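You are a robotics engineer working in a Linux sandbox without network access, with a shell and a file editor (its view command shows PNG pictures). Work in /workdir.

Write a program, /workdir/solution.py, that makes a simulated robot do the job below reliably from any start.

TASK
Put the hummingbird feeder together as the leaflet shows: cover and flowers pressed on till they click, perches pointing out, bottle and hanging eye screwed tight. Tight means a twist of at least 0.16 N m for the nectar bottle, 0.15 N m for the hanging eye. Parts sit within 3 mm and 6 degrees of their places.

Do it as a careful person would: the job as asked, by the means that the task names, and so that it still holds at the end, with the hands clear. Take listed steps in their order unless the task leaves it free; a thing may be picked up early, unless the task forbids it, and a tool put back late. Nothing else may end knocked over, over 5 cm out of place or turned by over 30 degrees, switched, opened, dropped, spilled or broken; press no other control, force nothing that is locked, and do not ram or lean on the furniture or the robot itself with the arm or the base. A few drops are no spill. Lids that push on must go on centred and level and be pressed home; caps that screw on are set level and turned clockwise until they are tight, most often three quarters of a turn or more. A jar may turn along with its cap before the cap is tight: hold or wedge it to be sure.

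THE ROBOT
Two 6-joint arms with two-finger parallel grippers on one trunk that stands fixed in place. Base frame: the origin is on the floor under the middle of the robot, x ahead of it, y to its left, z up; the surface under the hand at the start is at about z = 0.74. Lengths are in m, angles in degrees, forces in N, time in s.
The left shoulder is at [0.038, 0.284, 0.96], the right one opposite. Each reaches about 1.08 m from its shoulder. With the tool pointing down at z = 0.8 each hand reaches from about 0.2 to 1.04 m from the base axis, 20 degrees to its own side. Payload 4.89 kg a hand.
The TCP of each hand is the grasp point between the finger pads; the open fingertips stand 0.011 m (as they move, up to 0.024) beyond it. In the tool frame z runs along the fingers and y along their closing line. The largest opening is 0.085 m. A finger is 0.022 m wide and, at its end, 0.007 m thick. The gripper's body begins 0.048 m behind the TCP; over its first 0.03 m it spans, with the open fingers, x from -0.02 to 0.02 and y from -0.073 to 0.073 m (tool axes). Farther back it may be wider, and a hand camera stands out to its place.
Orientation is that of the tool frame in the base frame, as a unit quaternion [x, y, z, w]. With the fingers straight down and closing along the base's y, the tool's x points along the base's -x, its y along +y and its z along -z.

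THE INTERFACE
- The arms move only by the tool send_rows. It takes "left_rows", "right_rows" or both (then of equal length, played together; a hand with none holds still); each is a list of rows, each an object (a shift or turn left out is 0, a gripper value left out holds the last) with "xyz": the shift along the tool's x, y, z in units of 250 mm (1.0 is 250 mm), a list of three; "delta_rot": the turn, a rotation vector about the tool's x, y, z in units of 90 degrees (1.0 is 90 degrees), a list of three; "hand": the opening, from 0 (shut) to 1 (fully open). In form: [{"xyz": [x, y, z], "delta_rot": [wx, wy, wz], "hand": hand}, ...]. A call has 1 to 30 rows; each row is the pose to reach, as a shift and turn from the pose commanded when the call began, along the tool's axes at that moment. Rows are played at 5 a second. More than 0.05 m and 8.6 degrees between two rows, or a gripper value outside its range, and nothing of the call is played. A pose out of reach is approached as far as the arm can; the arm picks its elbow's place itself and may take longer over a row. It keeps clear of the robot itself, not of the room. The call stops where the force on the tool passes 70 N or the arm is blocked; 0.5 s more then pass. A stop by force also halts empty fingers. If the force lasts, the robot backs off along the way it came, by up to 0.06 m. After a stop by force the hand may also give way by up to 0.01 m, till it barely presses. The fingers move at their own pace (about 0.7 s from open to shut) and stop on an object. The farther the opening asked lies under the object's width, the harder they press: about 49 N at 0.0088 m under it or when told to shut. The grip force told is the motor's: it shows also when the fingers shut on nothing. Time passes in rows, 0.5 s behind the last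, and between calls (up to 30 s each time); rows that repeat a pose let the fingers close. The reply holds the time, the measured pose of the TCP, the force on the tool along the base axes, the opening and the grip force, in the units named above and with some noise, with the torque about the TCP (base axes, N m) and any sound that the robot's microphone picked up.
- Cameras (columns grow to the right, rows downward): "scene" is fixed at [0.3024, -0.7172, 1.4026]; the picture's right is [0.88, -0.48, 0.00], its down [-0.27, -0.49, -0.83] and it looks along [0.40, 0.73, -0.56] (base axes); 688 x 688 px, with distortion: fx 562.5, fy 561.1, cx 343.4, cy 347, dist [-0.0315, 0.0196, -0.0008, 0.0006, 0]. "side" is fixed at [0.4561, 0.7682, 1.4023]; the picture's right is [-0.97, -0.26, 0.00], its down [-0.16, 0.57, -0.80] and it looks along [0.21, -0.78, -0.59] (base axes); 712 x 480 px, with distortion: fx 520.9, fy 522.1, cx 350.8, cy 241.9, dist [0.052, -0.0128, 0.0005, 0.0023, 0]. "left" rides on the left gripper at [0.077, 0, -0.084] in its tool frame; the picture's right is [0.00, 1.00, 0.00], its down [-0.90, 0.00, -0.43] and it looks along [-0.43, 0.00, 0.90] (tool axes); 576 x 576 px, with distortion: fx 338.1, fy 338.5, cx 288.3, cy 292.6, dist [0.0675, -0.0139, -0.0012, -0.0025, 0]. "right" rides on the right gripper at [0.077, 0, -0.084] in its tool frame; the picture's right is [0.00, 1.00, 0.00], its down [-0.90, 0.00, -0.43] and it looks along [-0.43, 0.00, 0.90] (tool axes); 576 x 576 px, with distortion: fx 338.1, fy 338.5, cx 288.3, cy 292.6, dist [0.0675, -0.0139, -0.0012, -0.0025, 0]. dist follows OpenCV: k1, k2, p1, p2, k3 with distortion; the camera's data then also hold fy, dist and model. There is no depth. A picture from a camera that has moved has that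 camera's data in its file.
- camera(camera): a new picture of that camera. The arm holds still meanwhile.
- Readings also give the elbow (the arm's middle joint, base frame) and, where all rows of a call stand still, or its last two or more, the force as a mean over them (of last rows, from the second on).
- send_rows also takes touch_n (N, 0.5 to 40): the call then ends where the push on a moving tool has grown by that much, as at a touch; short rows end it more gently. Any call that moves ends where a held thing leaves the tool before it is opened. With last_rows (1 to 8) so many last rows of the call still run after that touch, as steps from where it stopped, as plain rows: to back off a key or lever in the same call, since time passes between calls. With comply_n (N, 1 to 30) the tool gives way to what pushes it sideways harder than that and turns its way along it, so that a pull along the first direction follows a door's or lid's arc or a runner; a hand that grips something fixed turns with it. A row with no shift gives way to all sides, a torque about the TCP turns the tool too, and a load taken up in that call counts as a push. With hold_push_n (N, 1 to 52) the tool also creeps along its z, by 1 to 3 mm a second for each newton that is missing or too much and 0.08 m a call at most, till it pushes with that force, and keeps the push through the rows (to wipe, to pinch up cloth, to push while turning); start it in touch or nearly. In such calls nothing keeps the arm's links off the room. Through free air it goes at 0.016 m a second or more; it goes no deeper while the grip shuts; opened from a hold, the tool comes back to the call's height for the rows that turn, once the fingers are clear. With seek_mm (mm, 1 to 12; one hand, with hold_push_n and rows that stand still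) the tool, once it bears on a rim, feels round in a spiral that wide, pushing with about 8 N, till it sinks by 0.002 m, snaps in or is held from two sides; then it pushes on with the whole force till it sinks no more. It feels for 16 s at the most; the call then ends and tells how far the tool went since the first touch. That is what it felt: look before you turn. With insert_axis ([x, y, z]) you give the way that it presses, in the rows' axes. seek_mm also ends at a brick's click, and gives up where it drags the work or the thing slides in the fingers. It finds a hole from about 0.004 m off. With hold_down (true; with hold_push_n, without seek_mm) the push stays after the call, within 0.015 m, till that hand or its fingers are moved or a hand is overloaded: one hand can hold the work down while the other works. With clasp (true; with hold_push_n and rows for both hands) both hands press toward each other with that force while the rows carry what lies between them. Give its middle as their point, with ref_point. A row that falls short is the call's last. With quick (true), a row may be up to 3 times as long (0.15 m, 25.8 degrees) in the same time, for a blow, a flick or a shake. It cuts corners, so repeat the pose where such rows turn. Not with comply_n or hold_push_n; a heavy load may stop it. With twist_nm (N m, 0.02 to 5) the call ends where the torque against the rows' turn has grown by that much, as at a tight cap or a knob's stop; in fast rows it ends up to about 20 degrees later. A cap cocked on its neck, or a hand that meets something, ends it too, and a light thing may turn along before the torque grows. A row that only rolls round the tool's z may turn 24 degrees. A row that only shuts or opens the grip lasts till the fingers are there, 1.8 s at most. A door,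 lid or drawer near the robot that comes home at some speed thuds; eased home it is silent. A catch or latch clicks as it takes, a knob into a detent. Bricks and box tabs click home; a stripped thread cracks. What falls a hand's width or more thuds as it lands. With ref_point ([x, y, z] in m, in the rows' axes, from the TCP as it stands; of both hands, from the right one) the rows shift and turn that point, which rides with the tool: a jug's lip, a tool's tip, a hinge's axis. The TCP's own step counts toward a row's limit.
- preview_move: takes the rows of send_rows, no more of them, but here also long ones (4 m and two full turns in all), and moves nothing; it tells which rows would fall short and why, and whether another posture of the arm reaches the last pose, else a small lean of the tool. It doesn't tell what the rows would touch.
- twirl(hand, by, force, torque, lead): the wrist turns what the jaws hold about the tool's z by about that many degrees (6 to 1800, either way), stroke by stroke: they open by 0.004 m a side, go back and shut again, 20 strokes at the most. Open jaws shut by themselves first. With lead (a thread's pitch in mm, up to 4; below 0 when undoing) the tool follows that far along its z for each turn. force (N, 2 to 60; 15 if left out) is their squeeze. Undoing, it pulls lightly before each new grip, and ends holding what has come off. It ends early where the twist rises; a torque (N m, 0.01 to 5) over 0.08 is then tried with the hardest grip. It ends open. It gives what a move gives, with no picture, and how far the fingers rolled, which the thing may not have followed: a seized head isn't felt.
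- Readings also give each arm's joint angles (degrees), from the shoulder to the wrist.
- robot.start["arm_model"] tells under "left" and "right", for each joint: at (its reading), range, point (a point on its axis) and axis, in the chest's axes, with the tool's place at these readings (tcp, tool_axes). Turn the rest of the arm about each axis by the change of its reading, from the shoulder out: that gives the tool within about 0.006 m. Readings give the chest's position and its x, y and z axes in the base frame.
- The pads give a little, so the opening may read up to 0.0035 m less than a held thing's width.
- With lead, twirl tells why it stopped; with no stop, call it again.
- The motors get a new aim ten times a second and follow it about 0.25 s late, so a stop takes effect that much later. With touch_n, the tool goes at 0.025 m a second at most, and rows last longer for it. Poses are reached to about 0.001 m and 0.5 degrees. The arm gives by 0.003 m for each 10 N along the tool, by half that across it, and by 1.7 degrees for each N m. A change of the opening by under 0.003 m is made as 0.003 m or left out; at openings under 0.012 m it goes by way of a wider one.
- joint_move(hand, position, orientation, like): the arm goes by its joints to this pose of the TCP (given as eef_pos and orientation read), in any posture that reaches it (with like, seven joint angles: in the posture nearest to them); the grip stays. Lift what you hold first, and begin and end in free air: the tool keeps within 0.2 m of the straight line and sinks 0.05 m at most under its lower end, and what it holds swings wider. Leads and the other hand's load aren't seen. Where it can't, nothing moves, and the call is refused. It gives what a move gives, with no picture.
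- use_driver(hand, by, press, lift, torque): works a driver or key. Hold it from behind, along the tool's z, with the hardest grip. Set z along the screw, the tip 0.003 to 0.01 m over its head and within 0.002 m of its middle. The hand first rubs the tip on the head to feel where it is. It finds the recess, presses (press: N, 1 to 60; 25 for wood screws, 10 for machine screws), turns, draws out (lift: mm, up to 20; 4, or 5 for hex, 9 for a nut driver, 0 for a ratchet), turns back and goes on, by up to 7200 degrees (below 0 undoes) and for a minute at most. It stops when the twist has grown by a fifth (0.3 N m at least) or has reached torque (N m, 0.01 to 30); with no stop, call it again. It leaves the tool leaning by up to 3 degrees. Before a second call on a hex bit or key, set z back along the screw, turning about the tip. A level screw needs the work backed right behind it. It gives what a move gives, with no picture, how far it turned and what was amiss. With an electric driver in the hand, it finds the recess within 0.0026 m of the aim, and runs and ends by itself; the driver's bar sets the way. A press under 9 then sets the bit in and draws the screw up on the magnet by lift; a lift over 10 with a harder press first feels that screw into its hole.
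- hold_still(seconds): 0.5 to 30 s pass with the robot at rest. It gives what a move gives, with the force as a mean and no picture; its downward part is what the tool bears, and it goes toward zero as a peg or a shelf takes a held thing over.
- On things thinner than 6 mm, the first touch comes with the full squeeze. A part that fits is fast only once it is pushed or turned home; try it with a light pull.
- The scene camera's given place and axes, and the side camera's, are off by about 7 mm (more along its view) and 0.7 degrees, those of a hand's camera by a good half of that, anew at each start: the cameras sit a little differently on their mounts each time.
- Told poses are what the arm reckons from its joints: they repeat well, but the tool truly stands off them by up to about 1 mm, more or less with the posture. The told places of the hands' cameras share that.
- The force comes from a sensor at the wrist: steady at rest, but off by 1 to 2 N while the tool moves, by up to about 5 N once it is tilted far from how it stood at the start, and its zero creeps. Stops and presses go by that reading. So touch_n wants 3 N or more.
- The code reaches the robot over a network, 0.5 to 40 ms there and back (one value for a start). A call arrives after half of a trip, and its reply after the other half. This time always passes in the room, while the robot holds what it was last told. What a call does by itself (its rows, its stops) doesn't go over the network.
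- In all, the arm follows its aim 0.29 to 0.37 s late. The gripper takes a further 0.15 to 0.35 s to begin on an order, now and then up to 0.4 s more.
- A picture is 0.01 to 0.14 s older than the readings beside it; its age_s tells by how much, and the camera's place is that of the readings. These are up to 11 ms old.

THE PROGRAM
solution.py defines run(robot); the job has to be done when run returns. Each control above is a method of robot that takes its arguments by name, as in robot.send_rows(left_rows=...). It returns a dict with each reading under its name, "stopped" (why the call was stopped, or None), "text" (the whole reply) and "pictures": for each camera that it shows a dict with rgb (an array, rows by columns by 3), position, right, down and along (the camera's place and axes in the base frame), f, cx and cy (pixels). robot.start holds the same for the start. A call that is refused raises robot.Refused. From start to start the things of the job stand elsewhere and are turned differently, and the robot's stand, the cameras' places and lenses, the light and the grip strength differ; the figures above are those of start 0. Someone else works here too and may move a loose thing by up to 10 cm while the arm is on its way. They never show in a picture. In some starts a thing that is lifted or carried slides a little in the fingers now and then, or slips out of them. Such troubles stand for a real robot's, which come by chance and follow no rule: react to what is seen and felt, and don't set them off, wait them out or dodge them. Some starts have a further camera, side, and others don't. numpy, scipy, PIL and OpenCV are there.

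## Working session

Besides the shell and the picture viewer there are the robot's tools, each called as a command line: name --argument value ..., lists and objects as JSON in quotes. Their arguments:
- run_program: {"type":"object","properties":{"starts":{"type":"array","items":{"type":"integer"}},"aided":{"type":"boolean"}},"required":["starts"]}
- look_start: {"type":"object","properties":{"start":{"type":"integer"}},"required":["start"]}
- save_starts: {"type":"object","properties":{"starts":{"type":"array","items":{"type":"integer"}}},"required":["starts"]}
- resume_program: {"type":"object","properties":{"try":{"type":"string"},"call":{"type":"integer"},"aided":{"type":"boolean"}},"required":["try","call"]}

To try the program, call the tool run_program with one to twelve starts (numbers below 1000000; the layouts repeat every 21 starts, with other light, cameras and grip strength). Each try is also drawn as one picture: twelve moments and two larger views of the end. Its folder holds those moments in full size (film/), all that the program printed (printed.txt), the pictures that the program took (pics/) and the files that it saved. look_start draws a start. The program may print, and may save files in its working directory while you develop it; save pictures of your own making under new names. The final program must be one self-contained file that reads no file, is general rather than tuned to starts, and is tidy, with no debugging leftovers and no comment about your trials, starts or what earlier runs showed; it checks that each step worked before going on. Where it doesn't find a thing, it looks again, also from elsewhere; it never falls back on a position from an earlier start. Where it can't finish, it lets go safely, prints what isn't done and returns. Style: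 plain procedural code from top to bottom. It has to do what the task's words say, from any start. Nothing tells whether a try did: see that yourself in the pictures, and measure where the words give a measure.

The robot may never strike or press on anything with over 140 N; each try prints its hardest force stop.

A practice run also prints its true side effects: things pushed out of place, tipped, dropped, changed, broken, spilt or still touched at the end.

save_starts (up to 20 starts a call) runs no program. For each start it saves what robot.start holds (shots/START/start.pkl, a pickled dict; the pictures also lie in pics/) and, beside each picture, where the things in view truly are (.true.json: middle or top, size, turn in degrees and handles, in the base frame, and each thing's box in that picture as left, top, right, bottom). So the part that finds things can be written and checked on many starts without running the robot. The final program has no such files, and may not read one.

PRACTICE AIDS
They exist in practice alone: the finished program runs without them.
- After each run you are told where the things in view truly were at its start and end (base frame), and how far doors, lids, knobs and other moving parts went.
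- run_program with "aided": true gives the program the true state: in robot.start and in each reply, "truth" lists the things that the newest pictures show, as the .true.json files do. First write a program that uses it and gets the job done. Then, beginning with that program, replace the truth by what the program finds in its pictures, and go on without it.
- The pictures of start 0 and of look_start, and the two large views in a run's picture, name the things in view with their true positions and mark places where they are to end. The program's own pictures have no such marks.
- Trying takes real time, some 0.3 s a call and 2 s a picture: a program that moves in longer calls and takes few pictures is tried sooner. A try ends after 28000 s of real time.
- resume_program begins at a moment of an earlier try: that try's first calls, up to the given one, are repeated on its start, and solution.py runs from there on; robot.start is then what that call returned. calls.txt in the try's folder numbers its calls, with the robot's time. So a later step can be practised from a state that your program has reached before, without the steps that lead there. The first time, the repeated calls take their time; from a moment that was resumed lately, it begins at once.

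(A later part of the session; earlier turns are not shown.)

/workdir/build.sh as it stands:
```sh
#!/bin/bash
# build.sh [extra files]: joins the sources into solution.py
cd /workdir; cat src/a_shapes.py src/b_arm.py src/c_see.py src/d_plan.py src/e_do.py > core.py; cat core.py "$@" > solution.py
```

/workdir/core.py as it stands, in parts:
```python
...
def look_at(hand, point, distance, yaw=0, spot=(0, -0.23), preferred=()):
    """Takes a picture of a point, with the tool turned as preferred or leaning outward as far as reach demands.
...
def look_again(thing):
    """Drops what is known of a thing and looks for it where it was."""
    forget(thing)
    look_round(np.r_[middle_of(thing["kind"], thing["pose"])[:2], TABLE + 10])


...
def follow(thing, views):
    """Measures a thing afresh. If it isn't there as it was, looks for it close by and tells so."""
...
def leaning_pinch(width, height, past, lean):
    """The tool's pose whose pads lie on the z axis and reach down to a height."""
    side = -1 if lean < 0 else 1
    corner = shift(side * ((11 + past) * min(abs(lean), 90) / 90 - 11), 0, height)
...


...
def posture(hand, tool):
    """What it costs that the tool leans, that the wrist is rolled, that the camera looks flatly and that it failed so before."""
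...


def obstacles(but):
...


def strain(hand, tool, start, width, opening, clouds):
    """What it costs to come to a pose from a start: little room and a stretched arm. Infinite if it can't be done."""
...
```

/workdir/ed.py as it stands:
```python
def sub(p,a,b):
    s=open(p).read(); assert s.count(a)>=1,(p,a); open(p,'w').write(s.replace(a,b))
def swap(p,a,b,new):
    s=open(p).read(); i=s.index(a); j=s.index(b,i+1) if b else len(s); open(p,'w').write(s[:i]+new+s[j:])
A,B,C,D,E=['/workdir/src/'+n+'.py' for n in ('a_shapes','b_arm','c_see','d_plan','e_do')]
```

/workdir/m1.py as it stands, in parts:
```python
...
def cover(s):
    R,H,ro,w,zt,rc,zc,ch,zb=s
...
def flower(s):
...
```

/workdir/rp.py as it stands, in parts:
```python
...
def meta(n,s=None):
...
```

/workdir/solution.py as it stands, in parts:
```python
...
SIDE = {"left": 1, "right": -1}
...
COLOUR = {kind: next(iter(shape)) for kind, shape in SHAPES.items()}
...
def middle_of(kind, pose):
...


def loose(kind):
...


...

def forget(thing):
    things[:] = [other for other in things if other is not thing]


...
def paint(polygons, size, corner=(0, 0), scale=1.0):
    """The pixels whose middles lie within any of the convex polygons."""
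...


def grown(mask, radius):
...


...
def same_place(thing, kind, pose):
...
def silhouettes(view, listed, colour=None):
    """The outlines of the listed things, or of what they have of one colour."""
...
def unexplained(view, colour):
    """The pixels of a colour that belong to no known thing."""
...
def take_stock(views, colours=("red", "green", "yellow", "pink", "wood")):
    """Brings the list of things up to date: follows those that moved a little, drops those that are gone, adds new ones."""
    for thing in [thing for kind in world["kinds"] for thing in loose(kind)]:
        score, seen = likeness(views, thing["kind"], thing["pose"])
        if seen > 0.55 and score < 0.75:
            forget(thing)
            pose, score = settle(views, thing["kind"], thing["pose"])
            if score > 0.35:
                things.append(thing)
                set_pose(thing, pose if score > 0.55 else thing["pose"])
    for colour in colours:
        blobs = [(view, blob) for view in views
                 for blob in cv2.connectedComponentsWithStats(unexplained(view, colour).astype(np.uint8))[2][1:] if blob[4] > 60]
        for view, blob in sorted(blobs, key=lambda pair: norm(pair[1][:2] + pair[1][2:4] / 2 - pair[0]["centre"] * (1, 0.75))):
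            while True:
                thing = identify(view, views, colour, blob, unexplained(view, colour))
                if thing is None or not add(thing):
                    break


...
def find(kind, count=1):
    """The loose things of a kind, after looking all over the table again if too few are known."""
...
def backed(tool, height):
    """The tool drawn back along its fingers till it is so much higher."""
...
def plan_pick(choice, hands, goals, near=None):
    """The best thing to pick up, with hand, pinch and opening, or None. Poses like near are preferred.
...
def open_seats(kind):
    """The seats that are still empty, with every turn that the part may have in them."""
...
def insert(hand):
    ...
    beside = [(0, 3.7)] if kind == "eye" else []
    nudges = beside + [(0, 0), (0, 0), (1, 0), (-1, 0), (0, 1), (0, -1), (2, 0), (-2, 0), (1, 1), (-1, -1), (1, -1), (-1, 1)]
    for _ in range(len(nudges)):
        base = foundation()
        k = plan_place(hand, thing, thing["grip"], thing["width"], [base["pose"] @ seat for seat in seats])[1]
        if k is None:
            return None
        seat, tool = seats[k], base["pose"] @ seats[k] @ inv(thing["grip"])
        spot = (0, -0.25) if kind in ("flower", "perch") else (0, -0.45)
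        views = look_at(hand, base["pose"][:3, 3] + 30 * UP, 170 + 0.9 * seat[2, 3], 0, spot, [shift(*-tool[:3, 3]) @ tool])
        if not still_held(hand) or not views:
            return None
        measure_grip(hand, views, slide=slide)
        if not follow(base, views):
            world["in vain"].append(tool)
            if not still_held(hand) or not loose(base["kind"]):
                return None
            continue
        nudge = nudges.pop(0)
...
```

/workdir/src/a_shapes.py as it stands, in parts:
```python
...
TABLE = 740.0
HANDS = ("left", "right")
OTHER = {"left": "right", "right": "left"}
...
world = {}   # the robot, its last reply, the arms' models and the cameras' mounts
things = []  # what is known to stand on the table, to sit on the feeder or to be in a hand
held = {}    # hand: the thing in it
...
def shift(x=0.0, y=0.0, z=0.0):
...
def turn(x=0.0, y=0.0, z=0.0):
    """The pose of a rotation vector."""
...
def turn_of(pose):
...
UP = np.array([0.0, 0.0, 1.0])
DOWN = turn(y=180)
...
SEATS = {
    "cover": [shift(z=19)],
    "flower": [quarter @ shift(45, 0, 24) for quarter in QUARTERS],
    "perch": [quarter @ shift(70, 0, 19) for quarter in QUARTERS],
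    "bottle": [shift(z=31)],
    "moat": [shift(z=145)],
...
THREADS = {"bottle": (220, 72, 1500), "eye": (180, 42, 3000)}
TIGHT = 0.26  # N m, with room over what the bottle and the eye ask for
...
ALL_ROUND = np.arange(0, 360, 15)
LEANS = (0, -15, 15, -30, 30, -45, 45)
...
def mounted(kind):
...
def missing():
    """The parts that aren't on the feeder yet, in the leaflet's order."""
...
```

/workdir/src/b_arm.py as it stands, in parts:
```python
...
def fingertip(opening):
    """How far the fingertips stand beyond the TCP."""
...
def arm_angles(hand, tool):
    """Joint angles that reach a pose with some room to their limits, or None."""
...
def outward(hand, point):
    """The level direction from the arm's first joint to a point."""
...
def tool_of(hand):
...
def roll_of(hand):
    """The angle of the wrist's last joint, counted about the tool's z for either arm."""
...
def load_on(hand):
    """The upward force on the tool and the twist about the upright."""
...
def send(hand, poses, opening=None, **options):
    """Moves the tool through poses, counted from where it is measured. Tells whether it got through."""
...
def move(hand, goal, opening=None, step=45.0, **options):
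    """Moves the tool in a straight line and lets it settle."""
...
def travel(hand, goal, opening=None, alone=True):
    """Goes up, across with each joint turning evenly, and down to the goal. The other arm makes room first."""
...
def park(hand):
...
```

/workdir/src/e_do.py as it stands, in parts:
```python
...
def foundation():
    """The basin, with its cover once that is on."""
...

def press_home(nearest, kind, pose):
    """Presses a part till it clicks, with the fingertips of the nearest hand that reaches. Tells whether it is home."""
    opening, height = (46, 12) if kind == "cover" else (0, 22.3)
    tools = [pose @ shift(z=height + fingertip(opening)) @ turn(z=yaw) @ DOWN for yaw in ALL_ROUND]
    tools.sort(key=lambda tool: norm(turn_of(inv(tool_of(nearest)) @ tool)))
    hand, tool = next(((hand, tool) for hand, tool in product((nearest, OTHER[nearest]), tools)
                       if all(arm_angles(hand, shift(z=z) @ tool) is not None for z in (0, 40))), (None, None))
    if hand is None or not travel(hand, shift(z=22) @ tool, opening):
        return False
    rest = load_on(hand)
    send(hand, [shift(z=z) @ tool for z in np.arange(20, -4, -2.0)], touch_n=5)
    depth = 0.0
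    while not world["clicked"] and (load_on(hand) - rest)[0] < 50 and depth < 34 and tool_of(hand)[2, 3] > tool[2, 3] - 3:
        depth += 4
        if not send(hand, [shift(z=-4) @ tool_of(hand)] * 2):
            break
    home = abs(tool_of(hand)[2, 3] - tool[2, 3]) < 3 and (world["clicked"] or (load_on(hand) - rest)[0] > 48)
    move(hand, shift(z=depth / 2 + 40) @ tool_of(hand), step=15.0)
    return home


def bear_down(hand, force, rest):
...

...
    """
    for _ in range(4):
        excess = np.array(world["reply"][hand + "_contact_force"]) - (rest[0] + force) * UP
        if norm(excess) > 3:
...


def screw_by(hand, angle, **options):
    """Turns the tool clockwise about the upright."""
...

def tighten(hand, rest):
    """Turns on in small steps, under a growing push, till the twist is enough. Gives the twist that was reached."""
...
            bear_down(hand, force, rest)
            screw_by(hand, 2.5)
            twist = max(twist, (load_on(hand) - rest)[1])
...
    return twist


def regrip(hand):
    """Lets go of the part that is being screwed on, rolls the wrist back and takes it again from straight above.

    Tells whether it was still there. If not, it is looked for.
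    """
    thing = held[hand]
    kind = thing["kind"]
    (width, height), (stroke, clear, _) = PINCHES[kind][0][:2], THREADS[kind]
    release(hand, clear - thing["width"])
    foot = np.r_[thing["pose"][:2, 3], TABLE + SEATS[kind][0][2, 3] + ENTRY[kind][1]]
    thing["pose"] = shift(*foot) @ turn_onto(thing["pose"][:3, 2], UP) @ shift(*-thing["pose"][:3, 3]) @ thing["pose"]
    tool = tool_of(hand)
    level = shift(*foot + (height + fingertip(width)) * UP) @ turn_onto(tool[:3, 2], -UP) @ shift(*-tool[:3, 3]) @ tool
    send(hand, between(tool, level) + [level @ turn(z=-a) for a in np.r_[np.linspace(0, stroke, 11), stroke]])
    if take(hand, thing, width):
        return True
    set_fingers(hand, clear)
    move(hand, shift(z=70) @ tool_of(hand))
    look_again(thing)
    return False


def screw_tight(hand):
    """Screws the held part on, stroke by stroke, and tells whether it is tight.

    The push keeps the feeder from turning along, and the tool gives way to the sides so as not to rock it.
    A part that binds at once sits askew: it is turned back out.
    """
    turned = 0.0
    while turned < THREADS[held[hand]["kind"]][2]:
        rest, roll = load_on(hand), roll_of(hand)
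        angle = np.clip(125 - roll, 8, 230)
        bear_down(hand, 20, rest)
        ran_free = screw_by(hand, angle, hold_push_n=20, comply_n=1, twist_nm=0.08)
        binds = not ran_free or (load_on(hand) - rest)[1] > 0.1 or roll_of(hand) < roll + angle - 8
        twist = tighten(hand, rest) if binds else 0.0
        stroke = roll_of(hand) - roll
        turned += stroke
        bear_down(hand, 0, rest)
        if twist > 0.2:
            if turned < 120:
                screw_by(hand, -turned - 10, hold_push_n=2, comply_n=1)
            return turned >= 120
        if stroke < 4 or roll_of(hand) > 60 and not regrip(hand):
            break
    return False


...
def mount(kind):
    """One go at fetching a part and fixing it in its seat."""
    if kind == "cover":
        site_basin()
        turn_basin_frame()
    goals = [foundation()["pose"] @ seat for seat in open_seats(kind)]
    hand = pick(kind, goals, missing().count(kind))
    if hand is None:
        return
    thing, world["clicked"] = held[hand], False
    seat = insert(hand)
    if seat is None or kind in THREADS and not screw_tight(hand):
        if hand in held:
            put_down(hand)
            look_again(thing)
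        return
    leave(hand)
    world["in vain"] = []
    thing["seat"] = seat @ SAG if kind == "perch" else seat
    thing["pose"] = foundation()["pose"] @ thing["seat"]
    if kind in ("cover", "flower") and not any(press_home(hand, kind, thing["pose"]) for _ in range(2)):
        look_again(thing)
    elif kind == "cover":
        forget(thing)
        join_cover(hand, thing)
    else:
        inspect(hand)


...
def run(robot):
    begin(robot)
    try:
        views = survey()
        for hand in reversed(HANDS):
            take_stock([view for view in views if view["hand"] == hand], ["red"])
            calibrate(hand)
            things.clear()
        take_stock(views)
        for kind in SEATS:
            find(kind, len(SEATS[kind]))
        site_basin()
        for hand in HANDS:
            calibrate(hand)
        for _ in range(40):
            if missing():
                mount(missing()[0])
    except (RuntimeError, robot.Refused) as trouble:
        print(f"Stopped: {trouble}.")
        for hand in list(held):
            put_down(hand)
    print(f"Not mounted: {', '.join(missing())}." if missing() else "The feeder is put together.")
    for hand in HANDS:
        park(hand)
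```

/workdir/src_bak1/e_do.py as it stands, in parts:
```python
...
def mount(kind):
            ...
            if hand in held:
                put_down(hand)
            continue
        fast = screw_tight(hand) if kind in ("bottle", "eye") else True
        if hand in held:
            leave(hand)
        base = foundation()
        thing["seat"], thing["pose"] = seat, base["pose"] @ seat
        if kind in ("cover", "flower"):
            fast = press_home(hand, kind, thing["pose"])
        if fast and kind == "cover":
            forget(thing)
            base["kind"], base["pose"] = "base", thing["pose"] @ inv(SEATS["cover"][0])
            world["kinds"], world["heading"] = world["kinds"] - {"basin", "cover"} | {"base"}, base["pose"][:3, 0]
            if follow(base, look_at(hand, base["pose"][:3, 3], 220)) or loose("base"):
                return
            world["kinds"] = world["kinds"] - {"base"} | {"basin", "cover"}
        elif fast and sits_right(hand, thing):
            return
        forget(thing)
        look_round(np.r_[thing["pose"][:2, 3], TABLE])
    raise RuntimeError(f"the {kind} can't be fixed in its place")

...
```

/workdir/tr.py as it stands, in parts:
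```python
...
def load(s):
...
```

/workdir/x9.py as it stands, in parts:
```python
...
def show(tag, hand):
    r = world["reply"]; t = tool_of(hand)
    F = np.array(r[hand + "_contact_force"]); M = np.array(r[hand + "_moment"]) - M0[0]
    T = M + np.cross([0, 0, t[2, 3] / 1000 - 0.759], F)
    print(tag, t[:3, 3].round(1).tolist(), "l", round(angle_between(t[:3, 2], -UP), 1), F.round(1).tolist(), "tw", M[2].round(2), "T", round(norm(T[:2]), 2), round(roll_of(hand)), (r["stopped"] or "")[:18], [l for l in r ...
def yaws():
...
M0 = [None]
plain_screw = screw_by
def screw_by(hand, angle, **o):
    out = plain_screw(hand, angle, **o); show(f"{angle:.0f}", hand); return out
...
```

```bash
cd /workdir; cat > q.py <<'E'
from ed import *
swap(E, "def bear_down(", "def screw_by(", '''def bear_down(hand, force, rest):
    """Sets the downward push, and takes off any push to the side, which would pry at the cover.

    The arm is the spring; as it is wound up, it strains outward.
    """
    for _ in range(4):
        excess = np.array(world["reply"][hand + "_contact_force"]) - (rest[0] + force) * UP
        if norm(excess) > 3:
            step = excess / (5, 5, 2.3) + 0.07 * excess[2] * outward(hand, tool_of(hand)[:3, 3])
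            send(hand, [shift(*step) @ tool_of(hand)] * 2)


''')
swap(E, "def tighten(", "def regrip(", '''def tighten(hand, rest):
    """Turns on in small steps, under a growing push, till the twist is enough. Gives the twist that was reached."""
    force, twist = 30, 0.0
    for _ in range(32):
        if twist < TIGHT and force < 48 and roll_of(hand) < 165:
            bear_down(hand, force, rest)
            screw_by(hand, 2.5)
            twist = max(twist, (load_on(hand) - rest)[1])
            force += twist > 0.1
    return twist


''')
E
python q.py; python - <<'E'
s=open('x9.py').read()
s=s.replace('''[l for l in r["text"].splitlines() if "heard" in l] or "", flush=True)''','''[l for l in r["text"].splitlines() if "heard" in l] or "", yaws(), flush=True)''')
s=s.replace('''M0 = [None]''','''def yaws():
    r = {t["name"]: t["yaw"] for t in world["robot"].camera(camera="scene")["truth"]}
    return [int(r.get(k, 999)) for k in ("feeder cover", "nectar bottle", "hanging eye")]
M0 = [None]''')
s=s.replace('(r["stopped"] or "")[-30:]','(r["stopped"] or "")[:18]')
open('x9.py','w').write(s)
E
./build.sh x9.py
```

```text
(no output)
```

resume_program --try "040_start45" --call 357 --aided true

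```text
start 45: the program ran to its end; ended at 852 s after 92 calls; force stops 0; side effects: none; picture: runs/051_start45/film.png
truly, at the start (base frame, m): nectar basin middle [0.919, -0.015, 0.754], turned -82.0 degrees; perch middle [0.777, 0.427, 0.754], turned -35.0 degrees; perch middle [0.718, -0.017, 0.754], turned -41.0 degrees; perch middle [0.647, 0.255, 0.754], turned -164.0 degrees; perch middle [0.868, 0.419, 0.754], turned -5.0 degrees; ant moat middle [0.884, -0.325, 0.748], turned 166.0 degrees; feeder cover middle [0.806, 0.231, 0.754], turned -74.0 degrees; feeding flower middle [0.74, 0.104, 0.751], turned 35.0 degrees; feeding flower middle [0.67, -0.268, 0.751], turned -147.0 degrees; feeding flower middle [0.668, 0.083, 0.751], turned 80.0 degrees; feeding flower middle [0.808, -0.019, 0.751], turned 169.0 degrees; nectar bottle middle [0.604, -0.281, 0.768], turned 10.0 degrees; hanging eye middle [0.838, -0.157, 0.747], turned 137.0 degrees; flower holder middle [0.755, -0.215, 0.747], turned -90.0 degrees
truly, at the end (base frame, m): nectar basin middle [0.563, -0.069, 0.754], turned -130.0 degrees; perch middle [0.595, 0.014, 0.772], turned 68.0 degrees; perch middle [0.53, -0.151, 0.772], turned -112.0 degrees; perch middle [0.48, -0.036, 0.772], turned 158.0 degrees; perch middle [0.646, -0.101, 0.772], turned -22.0 degrees; ant moat middle [0.562, -0.068, 0.892], turned -155.0 degrees; feeder cover middle [0.563, -0.069, 0.773], turned -112.0 degrees; feeding flower middle [0.521, -0.052, 0.775], turned 21.0 degrees; feeding flower middle [0.579, -0.027, 0.775], turned -120.0 degrees; feeding flower middle [0.546, -0.11, 0.775], turned 82.0 degrees; feeding flower middle [0.605, -0.085, 0.775], turned -178.0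 degrees; nectar bottle middle [0.563, -0.069, 0.834], turned -108.0 degrees; hanging eye middle [0.563, -0.069, 0.91], turned 136.0 degrees
[(' basin', [0.564, -0.069, 0.755], -133.0), ('bottle', [0.565, -0.07, 0.835], -111.0), ('ng eye', [0.566, -0.071, 0.915], 140.0)]
118 [563.7, -69.3, 938.4] l 0.1 [0.6, -1.6, 18.7] tw -0.01 T 0.43 125   [-115, -111, 22]
180 [563.4, -69.6, 938.2] l 0.3 [0.8, -0.6, 21.3] tw 0.0 T 0.51 125   [-115, -111, -158]
180 [562.8, -69.7, 938.0] l 0.2 [-1.7, 0.9, 19.7] tw 0.02 T 0.12 125   [-115, -111, 22]
180 [563.0, -69.0, 937.8] l 0.0 [-1.4, 0.4, 21.8] tw 0.01 T 0.02 125   [-115, -111, -158]
180 [562.1, -69.6, 938.1] l 0.2 [-0.5, -0.1, 19.6] tw -0.01 T 0.19 125   [-115, -111, 22]
180 [561.9, -69.3, 937.3] l 0.2 [0.8, -0.7, 19.7] tw 0.01 T 0.42 125   [-115, -111, -158]
180 [561.9, -69.1, 937.9] l 0.0 [0.1, 0.1, 21.6] tw 0.01 T 0.31 125   [-115, -111, 22]
180 [562.1, -68.9, 938.0] l 0.2 [0.3, -1.4, 19.5] tw 0.0 T 0.4 125   [-115, -111, -158]
180 [562.1, -69.1, 938.1] l 0.2 [-0.1, 0.5, 1.3] tw -0.09 T 0.17 2 stopped in row 9 (  [-112, -108, 145]
2 [561.9, -69.0, 938.0] l 0.4 [-0.1, -0.7, 30.3] tw 0.16 T 0.49 3   [-111, -107, 144]
2 [561.8, -69.0, 937.9] l 0.5 [-0.2, -0.2, 29.8] tw 0.17 T 0.32 6   [-111, -107, 142]
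2 [561.9, -68.9, 937.9] l 0.5 [0.1, -0.4, 30.5] tw 0.21 T 0.44 8   [-111, -107, 139]
2 [561.9, -68.9, 937.9] l 0.5 [-0.1, -0.3, 30.4] tw 0.24 T 0.38 11   [-111, -107, 137]
True
end [562.4, -69.2, 938.1] l 0.4 [0.3, 0.5, 0.2] tw 0.01 T 0.17 11   [-112, -108, 136]
[(' basin', [0.563, -0.069, 0.754], -130.0), ('bottle', [0.563, -0.069, 0.834], -108.0), ('ng eye', [0.563, -0.069, 0.91], 136.0)]
```

resume_program --try "040_start45" --call 262 --aided true

```text
start 45: the program ran to its end; ended at 584 s after 48 calls; force stops 0; side effects: none; picture: runs/052_start45/film.png
truly, at the start (base frame, m): nectar basin middle [0.919, -0.015, 0.754], turned -82.0 degrees; perch middle [0.777, 0.427, 0.754], turned -35.0 degrees; perch middle [0.718, -0.017, 0.754], turned -41.0 degrees; perch middle [0.647, 0.255, 0.754], turned -164.0 degrees; perch middle [0.868, 0.419, 0.754], turned -5.0 degrees; ant moat middle [0.884, -0.325, 0.748], turned 166.0 degrees; feeder cover middle [0.806, 0.231, 0.754], turned -74.0 degrees; feeding flower middle [0.74, 0.104, 0.751], turned 35.0 degrees; feeding flower middle [0.67, -0.268, 0.751], turned -147.0 degrees; feeding flower middle [0.668, 0.083, 0.751], turned 80.0 degrees; feeding flower middle [0.808, -0.019, 0.751], turned 169.0 degrees; nectar bottle middle [0.604, -0.281, 0.768], turned 10.0 degrees; hanging eye middle [0.838, -0.157, 0.747], turned 137.0 degrees; flower holder middle [0.755, -0.215, 0.747], turned -90.0 degrees
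truly, at the end (base frame, m): nectar basin middle [0.562, -0.069, 0.754], turned -136.0 degrees; perch middle [0.604, 0.009, 0.772], turned 62.0 degrees; perch middle [0.52, -0.148, 0.772], turned -118.0 degrees; perch middle [0.483, -0.028, 0.772], turned 152.0 degrees; perch middle [0.64, -0.111, 0.772], turned -28.0 degrees; ant moat middle [0.884, -0.325, 0.748], turned 166.0 degrees; feeder cover middle [0.562, -0.069, 0.773], turned -118.0 degrees; feeding flower middle [0.522, -0.048, 0.775], turned 14.0 degrees; feeding flower middle [0.583, -0.03, 0.775], turned -126.0 degrees; feeding flower middle [0.54, -0.109, 0.775], turned 76.0 degrees; feeding flower middle [0.601, -0.091, 0.775], turned 176.0 degrees; nectar bottle middle [0.562, -0.069, 0.834], turned -114.0 degrees; hanging eye middle [0.838, -0.157, 0.747], turned 137.0 degrees
[(' basin', [0.564, -0.07, 0.754], -137.0), ('bottle', [0.565, -0.07, 0.84], -124.0), ('ng eye', [0.838, -0.157, 0.747], 137.0)]
115 [564.0, -70.8, 867.4] l 1.2 [0.3, 1.2, 20.4] tw 0.03 T 0.27 125   [-119, 121, 137]
220 [563.1, -71.1, 867.4] l 0.3 [-0.7, -0.5, 18.1] tw 0.0 T 0.05 125   [-119, -99, 137]
220 [562.9, -70.3, 867.3] l 0.2 [0.8, 1.2, 20.2] tw 0.03 T 0.32 125   [-119, 40, 137]
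220 [561.4, -69.1, 868.4] l 0.1 [-1.3, 0.4, 1.6] tw -0.06 T 0.13 47 stopped in row 19   [-118, -102, 137]
2 [561.5, -69.0, 868.3] l 0.5 [-1.8, 0.8, 30.8] tw 0.12 T 0.14 49   [-118, -103, 137]
2 [561.5, -69.0, 868.3] l 0.4 [-1.9, 1.1, 30.7] tw 0.15 T 0.16 52   [-118, -106, 137]
2 [561.6, -69.0, 868.2] l 0.4 [-2.5, 0.9, 30.5] tw 0.19 T 0.13 54   [-118, -108, 137]
2 [561.5, -68.9, 868.2] l 0.5 [-0.5, -1.2, 31.8] tw 0.22 T 0.25 57   [-118, -111, 137]
2 [561.5, -68.8, 868.2] l 0.5 [-0.3, -1.7, 31.7] tw 0.24 T 0.33 59   [-118, -113, 137]
True
end [561.3, -69.1, 868.3] l 0.4 [-0.4, 0.7, 2.6] tw 0.0 T 0.24 59   [-118, -114, 137]
[(' basin', [0.562, -0.069, 0.754], -136.0), ('bottle', [0.562, -0.069, 0.834], -114.0), ('ng eye', [0.838, -0.157, 0.747], 137.0)]
```

```bash
cd /workdir; cat > q.py <<'E'
from ed import *
swap(E, "def press_home(", "def bear_down(", '''def press(hand, tool, opening):
    """Presses down with the fingertips at a pose till there is a click or the push is firm. Tells whether they got there."""
    if not travel(hand, shift(z=22) @ tool, opening):
        return False
    rest = load_on(hand)
    send(hand, [shift(z=z) @ tool for z in np.arange(20, -4, -2.0)], touch_n=5)
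    depth = 0.0
    while not world["clicked"] and (load_on(hand) - rest)[0] < 50 and depth < 34 and tool_of(hand)[2, 3] > tool[2, 3] - 3:
        depth += 4
        if not send(hand, [shift(z=-4) @ tool_of(hand)] * 2):
            break
    home = abs(tool_of(hand)[2, 3] - tool[2, 3]) < 3 and (world["clicked"] or (load_on(hand) - rest)[0] > 48)
    move(hand, shift(z=depth / 2 + 40) @ tool_of(hand), step=15.0)
    return home


def press_home(nearest, kind, pose):
    """Presses the cover or a flower on, with the nearest hand that reaches. Tells whether it is home."""
    opening, height = (46, 12) if kind == "cover" else (0, 22.3)
    tools = [pose @ shift(z=height + fingertip(opening)) @ turn(z=yaw) @ DOWN for yaw in ALL_ROUND]
    tools.sort(key=lambda tool: norm(turn_of(inv(tool_of(nearest)) @ tool)))
    for hand, tool in product((nearest, OTHER[nearest]), tools):
        if all(arm_angles(hand, shift(z=z) @ tool) is not None for z in (0, 40)):
            return press(hand, tool, opening)
    return False


def press_again():
    """After something has popped out of its catch, presses round the cover and on the flowers till there is a click."""
    world["clicked"], base = False, foundation()
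    spots = [(base, turn(z=yaw) @ shift(44, 0, 31)) for yaw in (45, 225, 135, 315)]
    spots += [(flower, flower["seat"] @ shift(z=22.3)) for flower in mounted("flower")]
    for thing, spot in spots:
        if world["clicked"] or not follow(base, look_at("left", base["pose"][:3, 3] + 30 * UP, 280, 0, (0, 0))):
            break
        tools = [base["pose"] @ spot @ turn(z=yaw) @ leaning_pinch(0, 0, 11, lean) for yaw in ALL_ROUND[::2] for lean in LEANS]
        clouds = [points[points[:, 2] > tools[0][2, 3] - fingertip(0) + 2] for points in obstacles(thing)]
        cost, hand, tool = min(((posture(hand, tool) + strain(hand, tool, shift(z=45) @ tool, 0, 0, clouds), hand, tool)
                                for hand, tool in product(HANDS, tools)), key=lambda option: option[0])
        if cost < np.inf:
            press(hand, tool, 0)
    world["popped"] = not world["clicked"]


''')
E
python q.py; cat > x7.py <<'E'

import pickle
def state():
    r = world["robot"].camera(camera="scene")
    print([(t["name"][-6:], t["centre"], t["tilt"], t["yaw"]) for t in r["truth"] if t["name"] in ("nectar basin", "feeder cover")], flush=True)
plain_press = press
def press(hand, tool, opening):
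    out = plain_press(hand, tool, opening)
    print(hand, tool[:3, 3].round(), tool[:3, 2].round(2), out, world["clicked"], world["reply"]["clock"]); state()
    return out
def run(robot):
    m = pickle.load(open("/workdir/runs/040_start45/meta.pkl", "rb"))
    world.update(m["states"][330][0]); things[:] = m["views"][-1]["things"]; world["robot"] = robot; world["reply"] = robot.start; world["popped"] = True
    press_again()
    print(world["popped"])
    for hand in HANDS: park(hand)
E
./build.sh x7.py
```

```text
(no output)
```

resume_program --try "040_start45" --call 424 --aided true

```text
start 45: the program ran to its end; ended at 871 s after 17 calls; force stops 0; side effects: none; picture: runs/053_start45/film.png
truly, at the start (base frame, m): nectar basin middle [0.919, -0.015, 0.754], turned -82.0 degrees; perch middle [0.777, 0.427, 0.754], turned -35.0 degrees; perch middle [0.718, -0.017, 0.754], turned -41.0 degrees; perch middle [0.647, 0.255, 0.754], turned -164.0 degrees; perch middle [0.868, 0.419, 0.754], turned -5.0 degrees; ant moat middle [0.884, -0.325, 0.748], turned 166.0 degrees; feeder cover middle [0.806, 0.231, 0.754], turned -74.0 degrees; feeding flower middle [0.74, 0.104, 0.751], turned 35.0 degrees; feeding flower middle [0.67, -0.268, 0.751], turned -147.0 degrees; feeding flower middle [0.668, 0.083, 0.751], turned 80.0 degrees; feeding flower middle [0.808, -0.019, 0.751], turned 169.0 degrees; nectar bottle middle [0.604, -0.281, 0.768], turned 10.0 degrees; hanging eye middle [0.838, -0.157, 0.747], turned 137.0 degrees; flower holder middle [0.755, -0.215, 0.747], turned -90.0 degrees
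truly, at the end (base frame, m): nectar basin middle [0.565, -0.071, 0.754], turned -133.0 degrees; perch middle [0.6, 0.01, 0.771], turned 66.0 degrees; perch middle [0.529, -0.153, 0.771], turned -114.0 degrees; perch middle [0.483, -0.036, 0.771], turned 156.0 degrees; perch middle [0.646, -0.107, 0.771], turned -24.0 degrees; ant moat middle [0.565, -0.071, 0.892], turned -158.0 degrees; feeder cover middle [0.565, -0.071, 0.773], turned -114.0 degrees; feeding flower middle [0.524, -0.053, 0.775], turned 19.0 degrees; feeding flower middle [0.583, -0.03, 0.775], turned -122.0 degrees; feeding flower middle [0.547, -0.112, 0.775], turned 80.0 degrees; feeding flower middle [0.606, -0.089, 0.775], turned -180.0 degrees; nectar bottle middle [0.565, -0.071, 0.834], turned -110.0 degrees; hanging eye middle [0.565, -0.071, 0.91], turned 134.0 degrees
True
```

```bash
cd /workdir; cat > q.py <<'E'
from ed import *
sub(E, '''        tools = [base["pose"] @ spot @ turn(z=yaw) @ leaning_pinch(0, 0, 11, lean) for yaw in ALL_ROUND[::2] for lean in LEANS]
        clouds = [points[points[:, 2] > tools[0][2, 3] - fingertip(0) + 2] for points in obstacles(thing)]
''', '''        tools = [base["pose"] @ spot @ turn(y=lean) @ turn(z=yaw) @ shift(z=7.5 * np.sin(np.radians(lean))) @ DOWN
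                 @ shift(z=-fingertip(0)) for yaw in (90, 270) for lean in (0, 35, 45)]
        clouds = obstacles(thing)
''')
sub(E, "shift(44, 0, 31)", "shift(45, 0, 31)")
E
python q.py; ./build.sh; python - <<'E'
from rp import *
m=meta(40,45)
world.update(m["states"][330][0]); things[:] = m["views"][-1]["things"]
base=foundation()
spots = [(base, turn(z=yaw) @ shift(45, 0, 31)) for yaw in (45, 225, 135, 315)]
spots += [(flower, flower["seat"] @ shift(z=22.3)) for flower in mounted("flower")]
for thing,spot in spots:
    spot=turn(z=np.degrees(np.arctan2(spot[1,3],spot[0,3])))@shift(45,0,spot[2,3])
    tools = [base["pose"] @ spot @ turn(y=lean) @ turn(z=yaw) @ shift(z=7.5 * np.sin(np.radians(lean))) @ DOWN
                 @ shift(z=-fingertip(0)) for yaw in (90, 270) for lean in (0, 35, 45)]
    clouds=obstacles(thing)
    print([round(float(strain(hand, tool, shift(z=45) @ tool, 0, 0, clouds)),0) for hand,tool in product(HANDS,tools)])
E
```

```text
[inf, 0.0, 0.0, inf, 0.0, 0.0, inf, 0.0, 0.0, inf, 0.0, 0.0]
[inf, 0.0, 0.0, inf, 0.0, 0.0, inf, 0.0, 0.0, inf, 0.0, 0.0]
[inf, 0.0, 0.0, inf, 0.0, 0.0, inf, 0.0, 0.0, inf, 0.0, 0.0]
[inf, inf, inf, inf, inf, inf, inf, 0.0, 0.0, inf, 0.0, 0.0]
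[inf, 1.0, 12.0, inf, 1.0, 12.0, inf, 1.0, 12.0, inf, 1.0, 12.0]
[inf, inf, inf, inf, inf, inf, inf, 1.0, 12.0, inf, 1.0, 12.0]
[inf, 1.0, 12.0, inf, 1.0, 12.0, inf, 1.0, 12.0, inf, 1.0, 12.0]
[inf, 1.0, 12.0, inf, 1.0, 12.0, inf, 1.0, 12.0, inf, 1.0, 12.0]
```

```bash
cd /workdir; cat > q.py <<'E'
from ed import *
swap(E, "def press_again(", "def bear_down(", '''def press_again():
    """After something has popped out of its catch, presses round the cover and on the flowers till there is a click."""
    world["clicked"] = False
    spots = [turn(z=yaw) @ shift(45, 0, 31) for yaw in (45, 225, 135, 315)] + [seat @ shift(z=22.3) for seat in SEATS["flower"]]
    for spot in spots:
        base = foundation()
        if not world["clicked"] and follow(base, look_at("left", base["pose"][:3, 3] + 30 * UP, 280, 0, (0, 0))):
            tools = [base["pose"] @ spot @ turn(y=lean) @ turn(z=yaw) @ DOWN @ shift(z=-fingertip(0) - 4)
                     for yaw in (90, 270) for lean in (35, 45)]
            clouds = [points[points[:, 2] > TABLE + spot[2, 3] + 2] for points in obstacles(None)]
            cost, hand, tool = min(((posture(hand, tool) + strain(hand, tool, shift(z=45) @ tool, 0, 0, clouds), hand, tool)
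                                    for hand, tool in product(HANDS, tools)), key=lambda option: option[0])
            if cost < np.inf:
                press(hand, tool, 0)
    world["popped"] = not world["clicked"]


''')
E
python q.py; ./build.sh x7.py
```

```text
(no output)
```

resume_program --try "040_start45" --call 424 --aided true

```text
start 45: the program ran to its end; ended at 891 s after 20 calls; force stops 0; side effects: none; picture: runs/054_start45/film.png
truly, at the start (base frame, m): nectar basin middle [0.919, -0.015, 0.754], turned -82.0 degrees; perch middle [0.777, 0.427, 0.754], turned -35.0 degrees; perch middle [0.718, -0.017, 0.754], turned -41.0 degrees; perch middle [0.647, 0.255, 0.754], turned -164.0 degrees; perch middle [0.868, 0.419, 0.754], turned -5.0 degrees; ant moat middle [0.884, -0.325, 0.748], turned 166.0 degrees; feeder cover middle [0.806, 0.231, 0.754], turned -74.0 degrees; feeding flower middle [0.74, 0.104, 0.751], turned 35.0 degrees; feeding flower middle [0.67, -0.268, 0.751], turned -147.0 degrees; feeding flower middle [0.668, 0.083, 0.751], turned 80.0 degrees; feeding flower middle [0.808, -0.019, 0.751], turned 169.0 degrees; nectar bottle middle [0.604, -0.281, 0.768], turned 10.0 degrees; hanging eye middle [0.838, -0.157, 0.747], turned 137.0 degrees; flower holder middle [0.755, -0.215, 0.747], turned -90.0 degrees
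truly, at the end (base frame, m): nectar basin middle [0.565, -0.072, 0.754], turned -133.0 degrees; perch middle [0.601, 0.009, 0.772], turned 66.0 degrees; perch middle [0.529, -0.153, 0.772], turned -114.0 degrees; perch middle [0.484, -0.036, 0.772], turned 156.0 degrees; perch middle [0.647, -0.108, 0.772], turned -24.0 degrees; ant moat middle [0.565, -0.072, 0.892], turned -158.0 degrees; feeder cover middle [0.565, -0.072, 0.773], turned -114.0 degrees; feeding flower middle [0.524, -0.054, 0.775], turned 19.0 degrees; feeding flower middle [0.584, -0.031, 0.775], turned -122.0 degrees; feeding flower middle [0.547, -0.113, 0.775], turned 80.0 degrees; feeding flower middle [0.606, -0.091, 0.775], turned 180.0 degrees; nectar bottle middle [0.565, -0.072, 0.834], turned -110.0 degrees; hanging eye middle [0.565, -0.072, 0.91], turned 134.0 degrees
left [623. -51. 794.] [-0.54 -0.19 -0.82] True False 871.4
[(' basin', [0.566, -0.072, 0.754], 0, -133.0), (' cover', [0.565, -0.071, 0.773], 0, -114.0)]
left [508. -93. 794.] [ 0.54  0.19 -0.82] True True 885.2
[(' basin', [0.565, -0.072, 0.754], 0, -133.0), (' cover', [0.565, -0.072, 0.773], 0, -114.0)]
False
```

```bash
cd /workdir; cat > q.py <<'E'
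from ed import *
for f in (B, E): sub(f, '"popped"', '"unlatched"')
sub(E, '''"""After something has popped out of its catch, presses round the cover and on the flowers till there is a click."""''',
 '''"""Where a catch didn't click or has popped open, presses round the cover and on the flowers till it clicks."""''')
sub(E, '''    spots = [turn(z=yaw) @ shift(45, 0, 31) for yaw in (45, 225, 135, 315)] + [seat @ shift(z=22.3) for seat in SEATS["flower"]]
''', '''    spots = [turn(z=yaw) @ shift(45, 0, 31) for yaw in (45, 225, 135, 315)]
    spots += [seat @ shift(z=22.3) for seat in SEATS["flower"]]
''')
sub(E, '''    if kind in ("cover", "flower") and not any(press_home(hand, kind, thing["pose"]) for _ in range(2)):
        look_again(thing)
    elif kind == "cover":
''', '''    if kind in ("cover", "flower"):
        if not any(press_home(hand, kind, thing["pose"]) for _ in range(2)):
            look_again(thing)
            return
        world["unlatched"] |= not world["clicked"]
    if kind == "cover":
''')
sub(E, '''        if twist > 0.2:
            if turned < 120:
                screw_by(hand, -turned - 10, hold_push_n=2, comply_n=1)
            return turned >= 120
''', '''        if twist > 0.2 and turned < 120:
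            screw_by(hand, -turned - 10, hold_push_n=2, comply_n=1)
            break
        if twist > 0.2:
            print(f"The {kind} is tight, with {twist:.2f} N m after {turned / 360:.1f} turns.")
            return True
''')
sub(E, '''    turned = 0.0
    while turned < THREADS[held[hand]["kind"]][2]:
''', '''    kind, turned = held[hand]["kind"], 0.0
    while turned < THREADS[kind][2]:
''')
sub(E, '''                mount(missing()[0])
''', '''                mount(missing()[0])
                if world["unlatched"] and "base" in world["kinds"]:
                    press_again()
''')
sub(E, '''    print(f"Not mounted: {', '.join(missing())}." if missing() else "The feeder is put together.")
''', '''    if missing():
        print(f"Not mounted: {', '.join(missing())}.")
    if world["unlatched"]:
        print("The cover or a flower isn't clicked on.")
    if not missing() and not world["unlatched"]:
        print("The feeder is put together.")
''')
E
python q.py; ./build.sh; awk 'length>120 {print FILENAME":"FNR": "length": "$0}' src/*.py
```

```text
src/c_see.py:130: 127:     return COLOUR[thing["kind"]] == COLOUR[kind] and norm(middle_of(thing["kind"], thing["pose"]) - middle_of(kind, pose)) < 16
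src/c_see.py:145: 123:         taken = grown(paint(silhouettes(view, others, colour), view["hidden"].shape), 3)[tuple(points.T[::-1].astype(int))]
src/c_see.py:156: 129:     others = [thing for thing in things if norm((thing["pose"][:3, 3] - middle)[:2]) < 220 and not same_place(thing, kind, pose)]
src/c_see.py:335: 124:     """Brings the list of things up to date: follows those that moved a little, drops those that are gone, adds new ones."""
src/c_see.py:346: 129:                  for blob in cv2.connectedComponentsWithStats(unexplained(view, colour).astype(np.uint8))[2][1:] if blob[4] > 60]
src/c_see.py:347: 127:         for view, blob in sorted(blobs, key=lambda pair: norm(pair[1][:2] + pair[1][2:4] / 2 - pair[0]["centre"] * (1, 0.75))):
src/d_plan.py:46: 126:                     key=lambda thing: norm(thing["pose"][:2, 3] - (500, 100 * SIDE[hand])) - 100 * (thing["kind"] == "basin"))
src/d_plan.py:48: 125:         views = [view for yaw, distance, spot in ((-135, 170, (0, -0.3)), (-90, 310, (-0.1, -0.4)), (-45, 170, (0.25, -0.3)),
src/d_plan.py:49: 122:                                                   (45, 170, (0, -0.3)), (90, 310, (0.1, -0.4)), (135, 170, (-0.25, -0.3)))
src/d_plan.py:100: 124:                         found.append({"pose": pose, "width": high - low, "low": False, "lean": 30 + skew + abs(offset) / 2})
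src/d_plan.py:110: 129:     """What it costs that the tool leans, that the wrist is rolled, that the camera looks flatly and that it failed so before."""
src/d_plan.py:113: 121:     failures = sum(norm(pose[:3, 3] - tool[:3, 3]) < 30 and pose[:3, 0] @ tool[:3, 0] > 0.6 for pose in world["in vain"])
src/d_plan.py:215: 128:                 extra = (50 if pinch["low"] else pinch["lean"]) + (0 if near is None else 0.1 * norm(turn_of(inv(near) @ tool)))
src/d_plan.py:227: 129:         cost, play = min((bound + 16 - play + strain(hand, tool, backed(tool, 68), width, width + play, clouds[id(thing)]), play)
src/e_do.py:28: 121:     """Measures how a part sits in the fingers. It may be off by slack, and have slid down and swung between the pads."""
src/e_do.py:61: 122:     send(hand, between(tool_of(hand), backed(tool, 62)) + [backed(tool, 45), backed(tool, 32), backed(tool, 32)], opening)
src/e_do.py:185: 122:     """Lowers the held part into its seat, aiming a little beside it in turn if it meets the rim. Gives the seat, or None.
src/e_do.py:196: 125:     nudges = beside + [(0, 0), (0, 0), (1, 0), (-1, 0), (0, 1), (0, -1), (2, 0), (-2, 0), (1, 1), (-1, -1), (1, -1), (-1, 1)]
src/e_do.py:204: 124:         views = look_at(hand, base["pose"][:3, 3] + 30 * UP, 170 + 0.9 * seat[2, 3], 0, spot, [shift(*-tool[:3, 3]) @ tool])
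src/e_do.py:232: 125:     """Presses down with the fingertips at a pose till there is a click or the push is firm. Tells whether they got there."""
src/e_do.py:238: 122:     while not world["clicked"] and (load_on(hand) - rest)[0] < 50 and depth < 34 and tool_of(hand)[2, 3] > tool[2, 3] - 3:
src/e_do.py:269: 124:             cost, hand, tool = min(((posture(hand, tool) + strain(hand, tool, shift(z=45) @ tool, 0, 0, clouds), hand, tool)
```

```bash
cd /workdir; cat > q.py <<'E'
from ed import *
sub(C, '''    return COLOUR[thing["kind"]] == COLOUR[kind] and norm(middle_of(thing["kind"], thing["pose"]) - middle_of(kind, pose)) < 16
''', '''    distance = norm(middle_of(thing["kind"], thing["pose"]) - middle_of(kind, pose))
    return COLOUR[thing["kind"]] == COLOUR[kind] and distance < 16
''')
sub(C, '''        taken = grown(paint(silhouettes(view, others, colour), view["hidden"].shape), 3)[tuple(points.T[::-1].astype(int))]
''', '''        theirs = grown(paint(silhouettes(view, others, colour), view["hidden"].shape), 3)
        taken = theirs[tuple(points.T[::-1].astype(int))]
''')
sub(C, '''    others = [thing for thing in things if norm((thing["pose"][:3, 3] - middle)[:2]) < 220 and not same_place(thing, kind, pose)]
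''', '''    others = [thing for thing in things
              if norm((thing["pose"][:3, 3] - middle)[:2]) < 220 and not same_place(thing, kind, pose)]
''')
sub(C, "Brings the list of things up to date: follows those that moved a little, drops those that are gone, adds new ones.",
       "Updates the list of things: follows those that moved a little, drops those that are gone, adds new ones.")
sub(C, '''        blobs = [(view, blob) for view in views
                 for blob in cv2.connectedComponentsWithStats(unexplained(view, colour).astype(np.uint8))[2][1:] if blob[4] > 60]
        for view, blob in sorted(blobs, key=lambda pair: norm(pair[1][:2] + pair[1][2:4] / 2 - pair[0]["centre"] * (1, 0.75))):
''', '''        blobs = [(view, blob) for view in views
                 for blob in cv2.connectedComponentsWithStats(unexplained(view, colour).astype(np.uint8))[2][1:]
                 if blob[4] > 60]
        blobs.sort(key=lambda pair: norm(pair[1][:2] + pair[1][2:4] / 2 - pair[0]["centre"] * (1, 0.75)))
        for view, blob in blobs:
''')
sub(D, '''    for _ in range(4):
        thing = min(loose("basin") + loose("cover") or find("basin"),
                    key=lambda thing: norm(thing["pose"][:2, 3] - (500, 100 * SIDE[hand])) - 100 * (thing["kind"] == "basin"))
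''', '''    near = (500, 100 * SIDE[hand])
    shots = ((-135, 170, (0, -0.3)), (-90, 310, (-0.1, -0.4)), (-45, 170, (0.25, -0.3)),
             (45, 170, (0, -0.3)), (90, 310, (0.1, -0.4)), (135, 170, (-0.25, -0.3)))
    for _ in range(4):
        thing = min(loose("basin") + loose("cover") or find("basin"),
                    key=lambda thing: norm(thing["pose"][:2, 3] - near) - 100 * (thing["kind"] == "basin"))
''')
swap(D, "        views = [view for yaw, distance, spot in ((-135", "        forget(thing)\n        before", '''        views = [view for yaw, distance, spot in shots for view in look_at(hand, point, distance, yaw, spot)]
''')
sub(D, '''                        found.append({"pose": pose, "width": high - low, "low": False, "lean": 30 + skew + abs(offset) / 2})
''', '''                        awkward = 30 + skew + abs(offset) / 2
                        found.append({"pose": pose, "width": high - low, "low": False, "lean": awkward})
''')
sub(D, "What it costs that the tool leans, that the wrist is rolled, that the camera looks flatly and that it failed so before.",
       "The cost of a leaning tool, a rolled wrist, a camera that looks flatly and a pose that has failed before.")
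sub(D, '''    failures = sum(norm(pose[:3, 3] - tool[:3, 3]) < 30 and pose[:3, 0] @ tool[:3, 0] > 0.6 for pose in world["in vain"])
''', '''    failures = sum(norm(pose[:3, 3] - tool[:3, 3]) < 30 and pose[:3, 0] @ tool[:3, 0] > 0.6
                   for pose in world["in vain"])
''')
sub(D, '''                extra = (50 if pinch["low"] else pinch["lean"]) + (0 if near is None else 0.1 * norm(turn_of(inv(near) @ tool)))
''', '''                extra = 50 if pinch["low"] else pinch["lean"]
                extra += 0 if near is None else 0.1 * norm(turn_of(inv(near) @ tool))
''')
sub(D, '''        cost, play = min((bound + 16 - play + strain(hand, tool, backed(tool, 68), width, width + play, clouds[id(thing)]), play)
                         for play in (16, 9))
''', '''        start, others = backed(tool, 68), clouds[id(thing)]
        cost, play = min((bound + 16 - play + strain(hand, tool, start, width, width + play, others), play)
                         for play in (16, 9))
''')
sub(E, "Measures how a part sits in the fingers. It may be off by slack, and have slid down and swung between the pads.",
       "Measures how a part sits in the fingers. It may be off by slack, and have slid and swung between the pads.")
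sub(E, "[backed(tool, 45), backed(tool, 32), backed(tool, 32)], opening)", "[backed(tool, z) for z in (45, 32, 32)], opening)")
sub(E, "Lowers the held part into its seat, aiming a little beside it in turn if it meets the rim. Gives the seat, or None.",
       "Lowers the held part into its seat, aiming a little aside if it meets the rim. Gives the seat, or None.")
sub(E, '''    nudges = beside + [(0, 0), (0, 0), (1, 0), (-1, 0), (0, 1), (0, -1), (2, 0), (-2, 0), (1, 1), (-1, -1), (1, -1), (-1, 1)]
''', '''    nudges = beside + [(0, 0), (0, 0), (1, 0), (-1, 0), (0, 1), (0, -1),
                       (2, 0), (-2, 0), (1, 1), (-1, -1), (1, -1), (-1, 1)]
''')
sub(E, '''        spot = (0, -0.25) if kind in ("flower", "perch") else (0, -0.45)
        views = look_at(hand, base["pose"][:3, 3] + 30 * UP, 170 + 0.9 * seat[2, 3], 0, spot, [shift(*-tool[:3, 3]) @ tool])
''', '''        distance, spot = 170 + 0.9 * seat[2, 3], (0, -0.25 if kind in ("flower", "perch") else -0.45)
        views = look_at(hand, base["pose"][:3, 3] + 30 * UP, distance, 0, spot, [shift(*-tool[:3, 3]) @ tool])
''')
sub(E, "Presses down with the fingertips at a pose till there is a click or the push is firm. Tells whether they got there.",
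       "Presses down with the fingertips till there is a click or the push is firm. Tells whether they got to the pose.")
sub(E, '''    while not world["clicked"] and (load_on(hand) - rest)[0] < 50 and depth < 34 and tool_of(hand)[2, 3] > tool[2, 3] - 3:
        depth += 4
''', '''    while not world["clicked"] and (load_on(hand) - rest)[0] < 50 and tool_of(hand)[2, 3] > tool[2, 3] - 3:
        depth += 4
''')
sub(E, '''        if not send(hand, [shift(z=-4) @ tool_of(hand)] * 2):
            break
    home''', '''        if not send(hand, [shift(z=-4) @ tool_of(hand)] * 2) or depth > 34:
            break
    home''')
sub(E, '''            cost, hand, tool = min(((posture(hand, tool) + strain(hand, tool, shift(z=45) @ tool, 0, 0, clouds), hand, tool)
                                    for hand, tool in product(HANDS, tools)), key=lambda option: option[0])
''', '''            options = [(posture(hand, tool) + strain(hand, tool, shift(z=45) @ tool, 0, 0, clouds), hand, tool)
                       for hand, tool in product(HANDS, tools)]
            cost, hand, tool = min(options, key=lambda option: option[0])
''')
E
python q.py; ./build.sh; awk 'length>120 {print FILENAME":"FNR": "length": "$0}' src/*.py; python -m pyflakes solution.py 2>&1 | head; python - <<'E'
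import time
from rp import *
m=meta(40,47)
vs=[view(m,v) for v in m['views'][:8]]
t=time.time(); take_stock(vs); print([(t_['kind'],round(t_['score'],2)) for t_ in things], time.time()-t)
b=foundation(); p=plan_pick(loose('cover'),HANDS,[b['pose']@s for s in open_seats('cover')]); print(p and p[0])
E
```

```text
src/e_do.py:233: 121:     """Presses down with the fingertips till there is a click or the push is firm. Tells whether they got to the pose."""
python3.13: No module named pyflakes
[('basin', np.float64(0.95)), ('cover', np.float64(0.81)), ('moat', np.float64(0.89)), ('eye', np.float64(0.82)), ('perch', np.float64(0.75)), ('perch', np.float64(0.77)), ('flower', np.float64(0.65)), ('flower', np.float64(0.79)), ('flower', np.float64(0.56)), ('bottle', np.float64(0.81)), ('bottle holder', np.float64(0.91)), ('flower holder', np.float64(0.85))] 8.05258321762085
left
```

```bash
cd /workdir; sed -i 's/Presses down with the fingertips till there is a click or the push is firm. Tells whether they got to the pose./Presses with the fingertips till there is a click or the push is firm. Tells whether they got to the pose./' src/e_do.py; ./build.sh; cp solution.py final_a.py; grep -c "DBG\|pickle\|open(" solution.py
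```

```text
0
```

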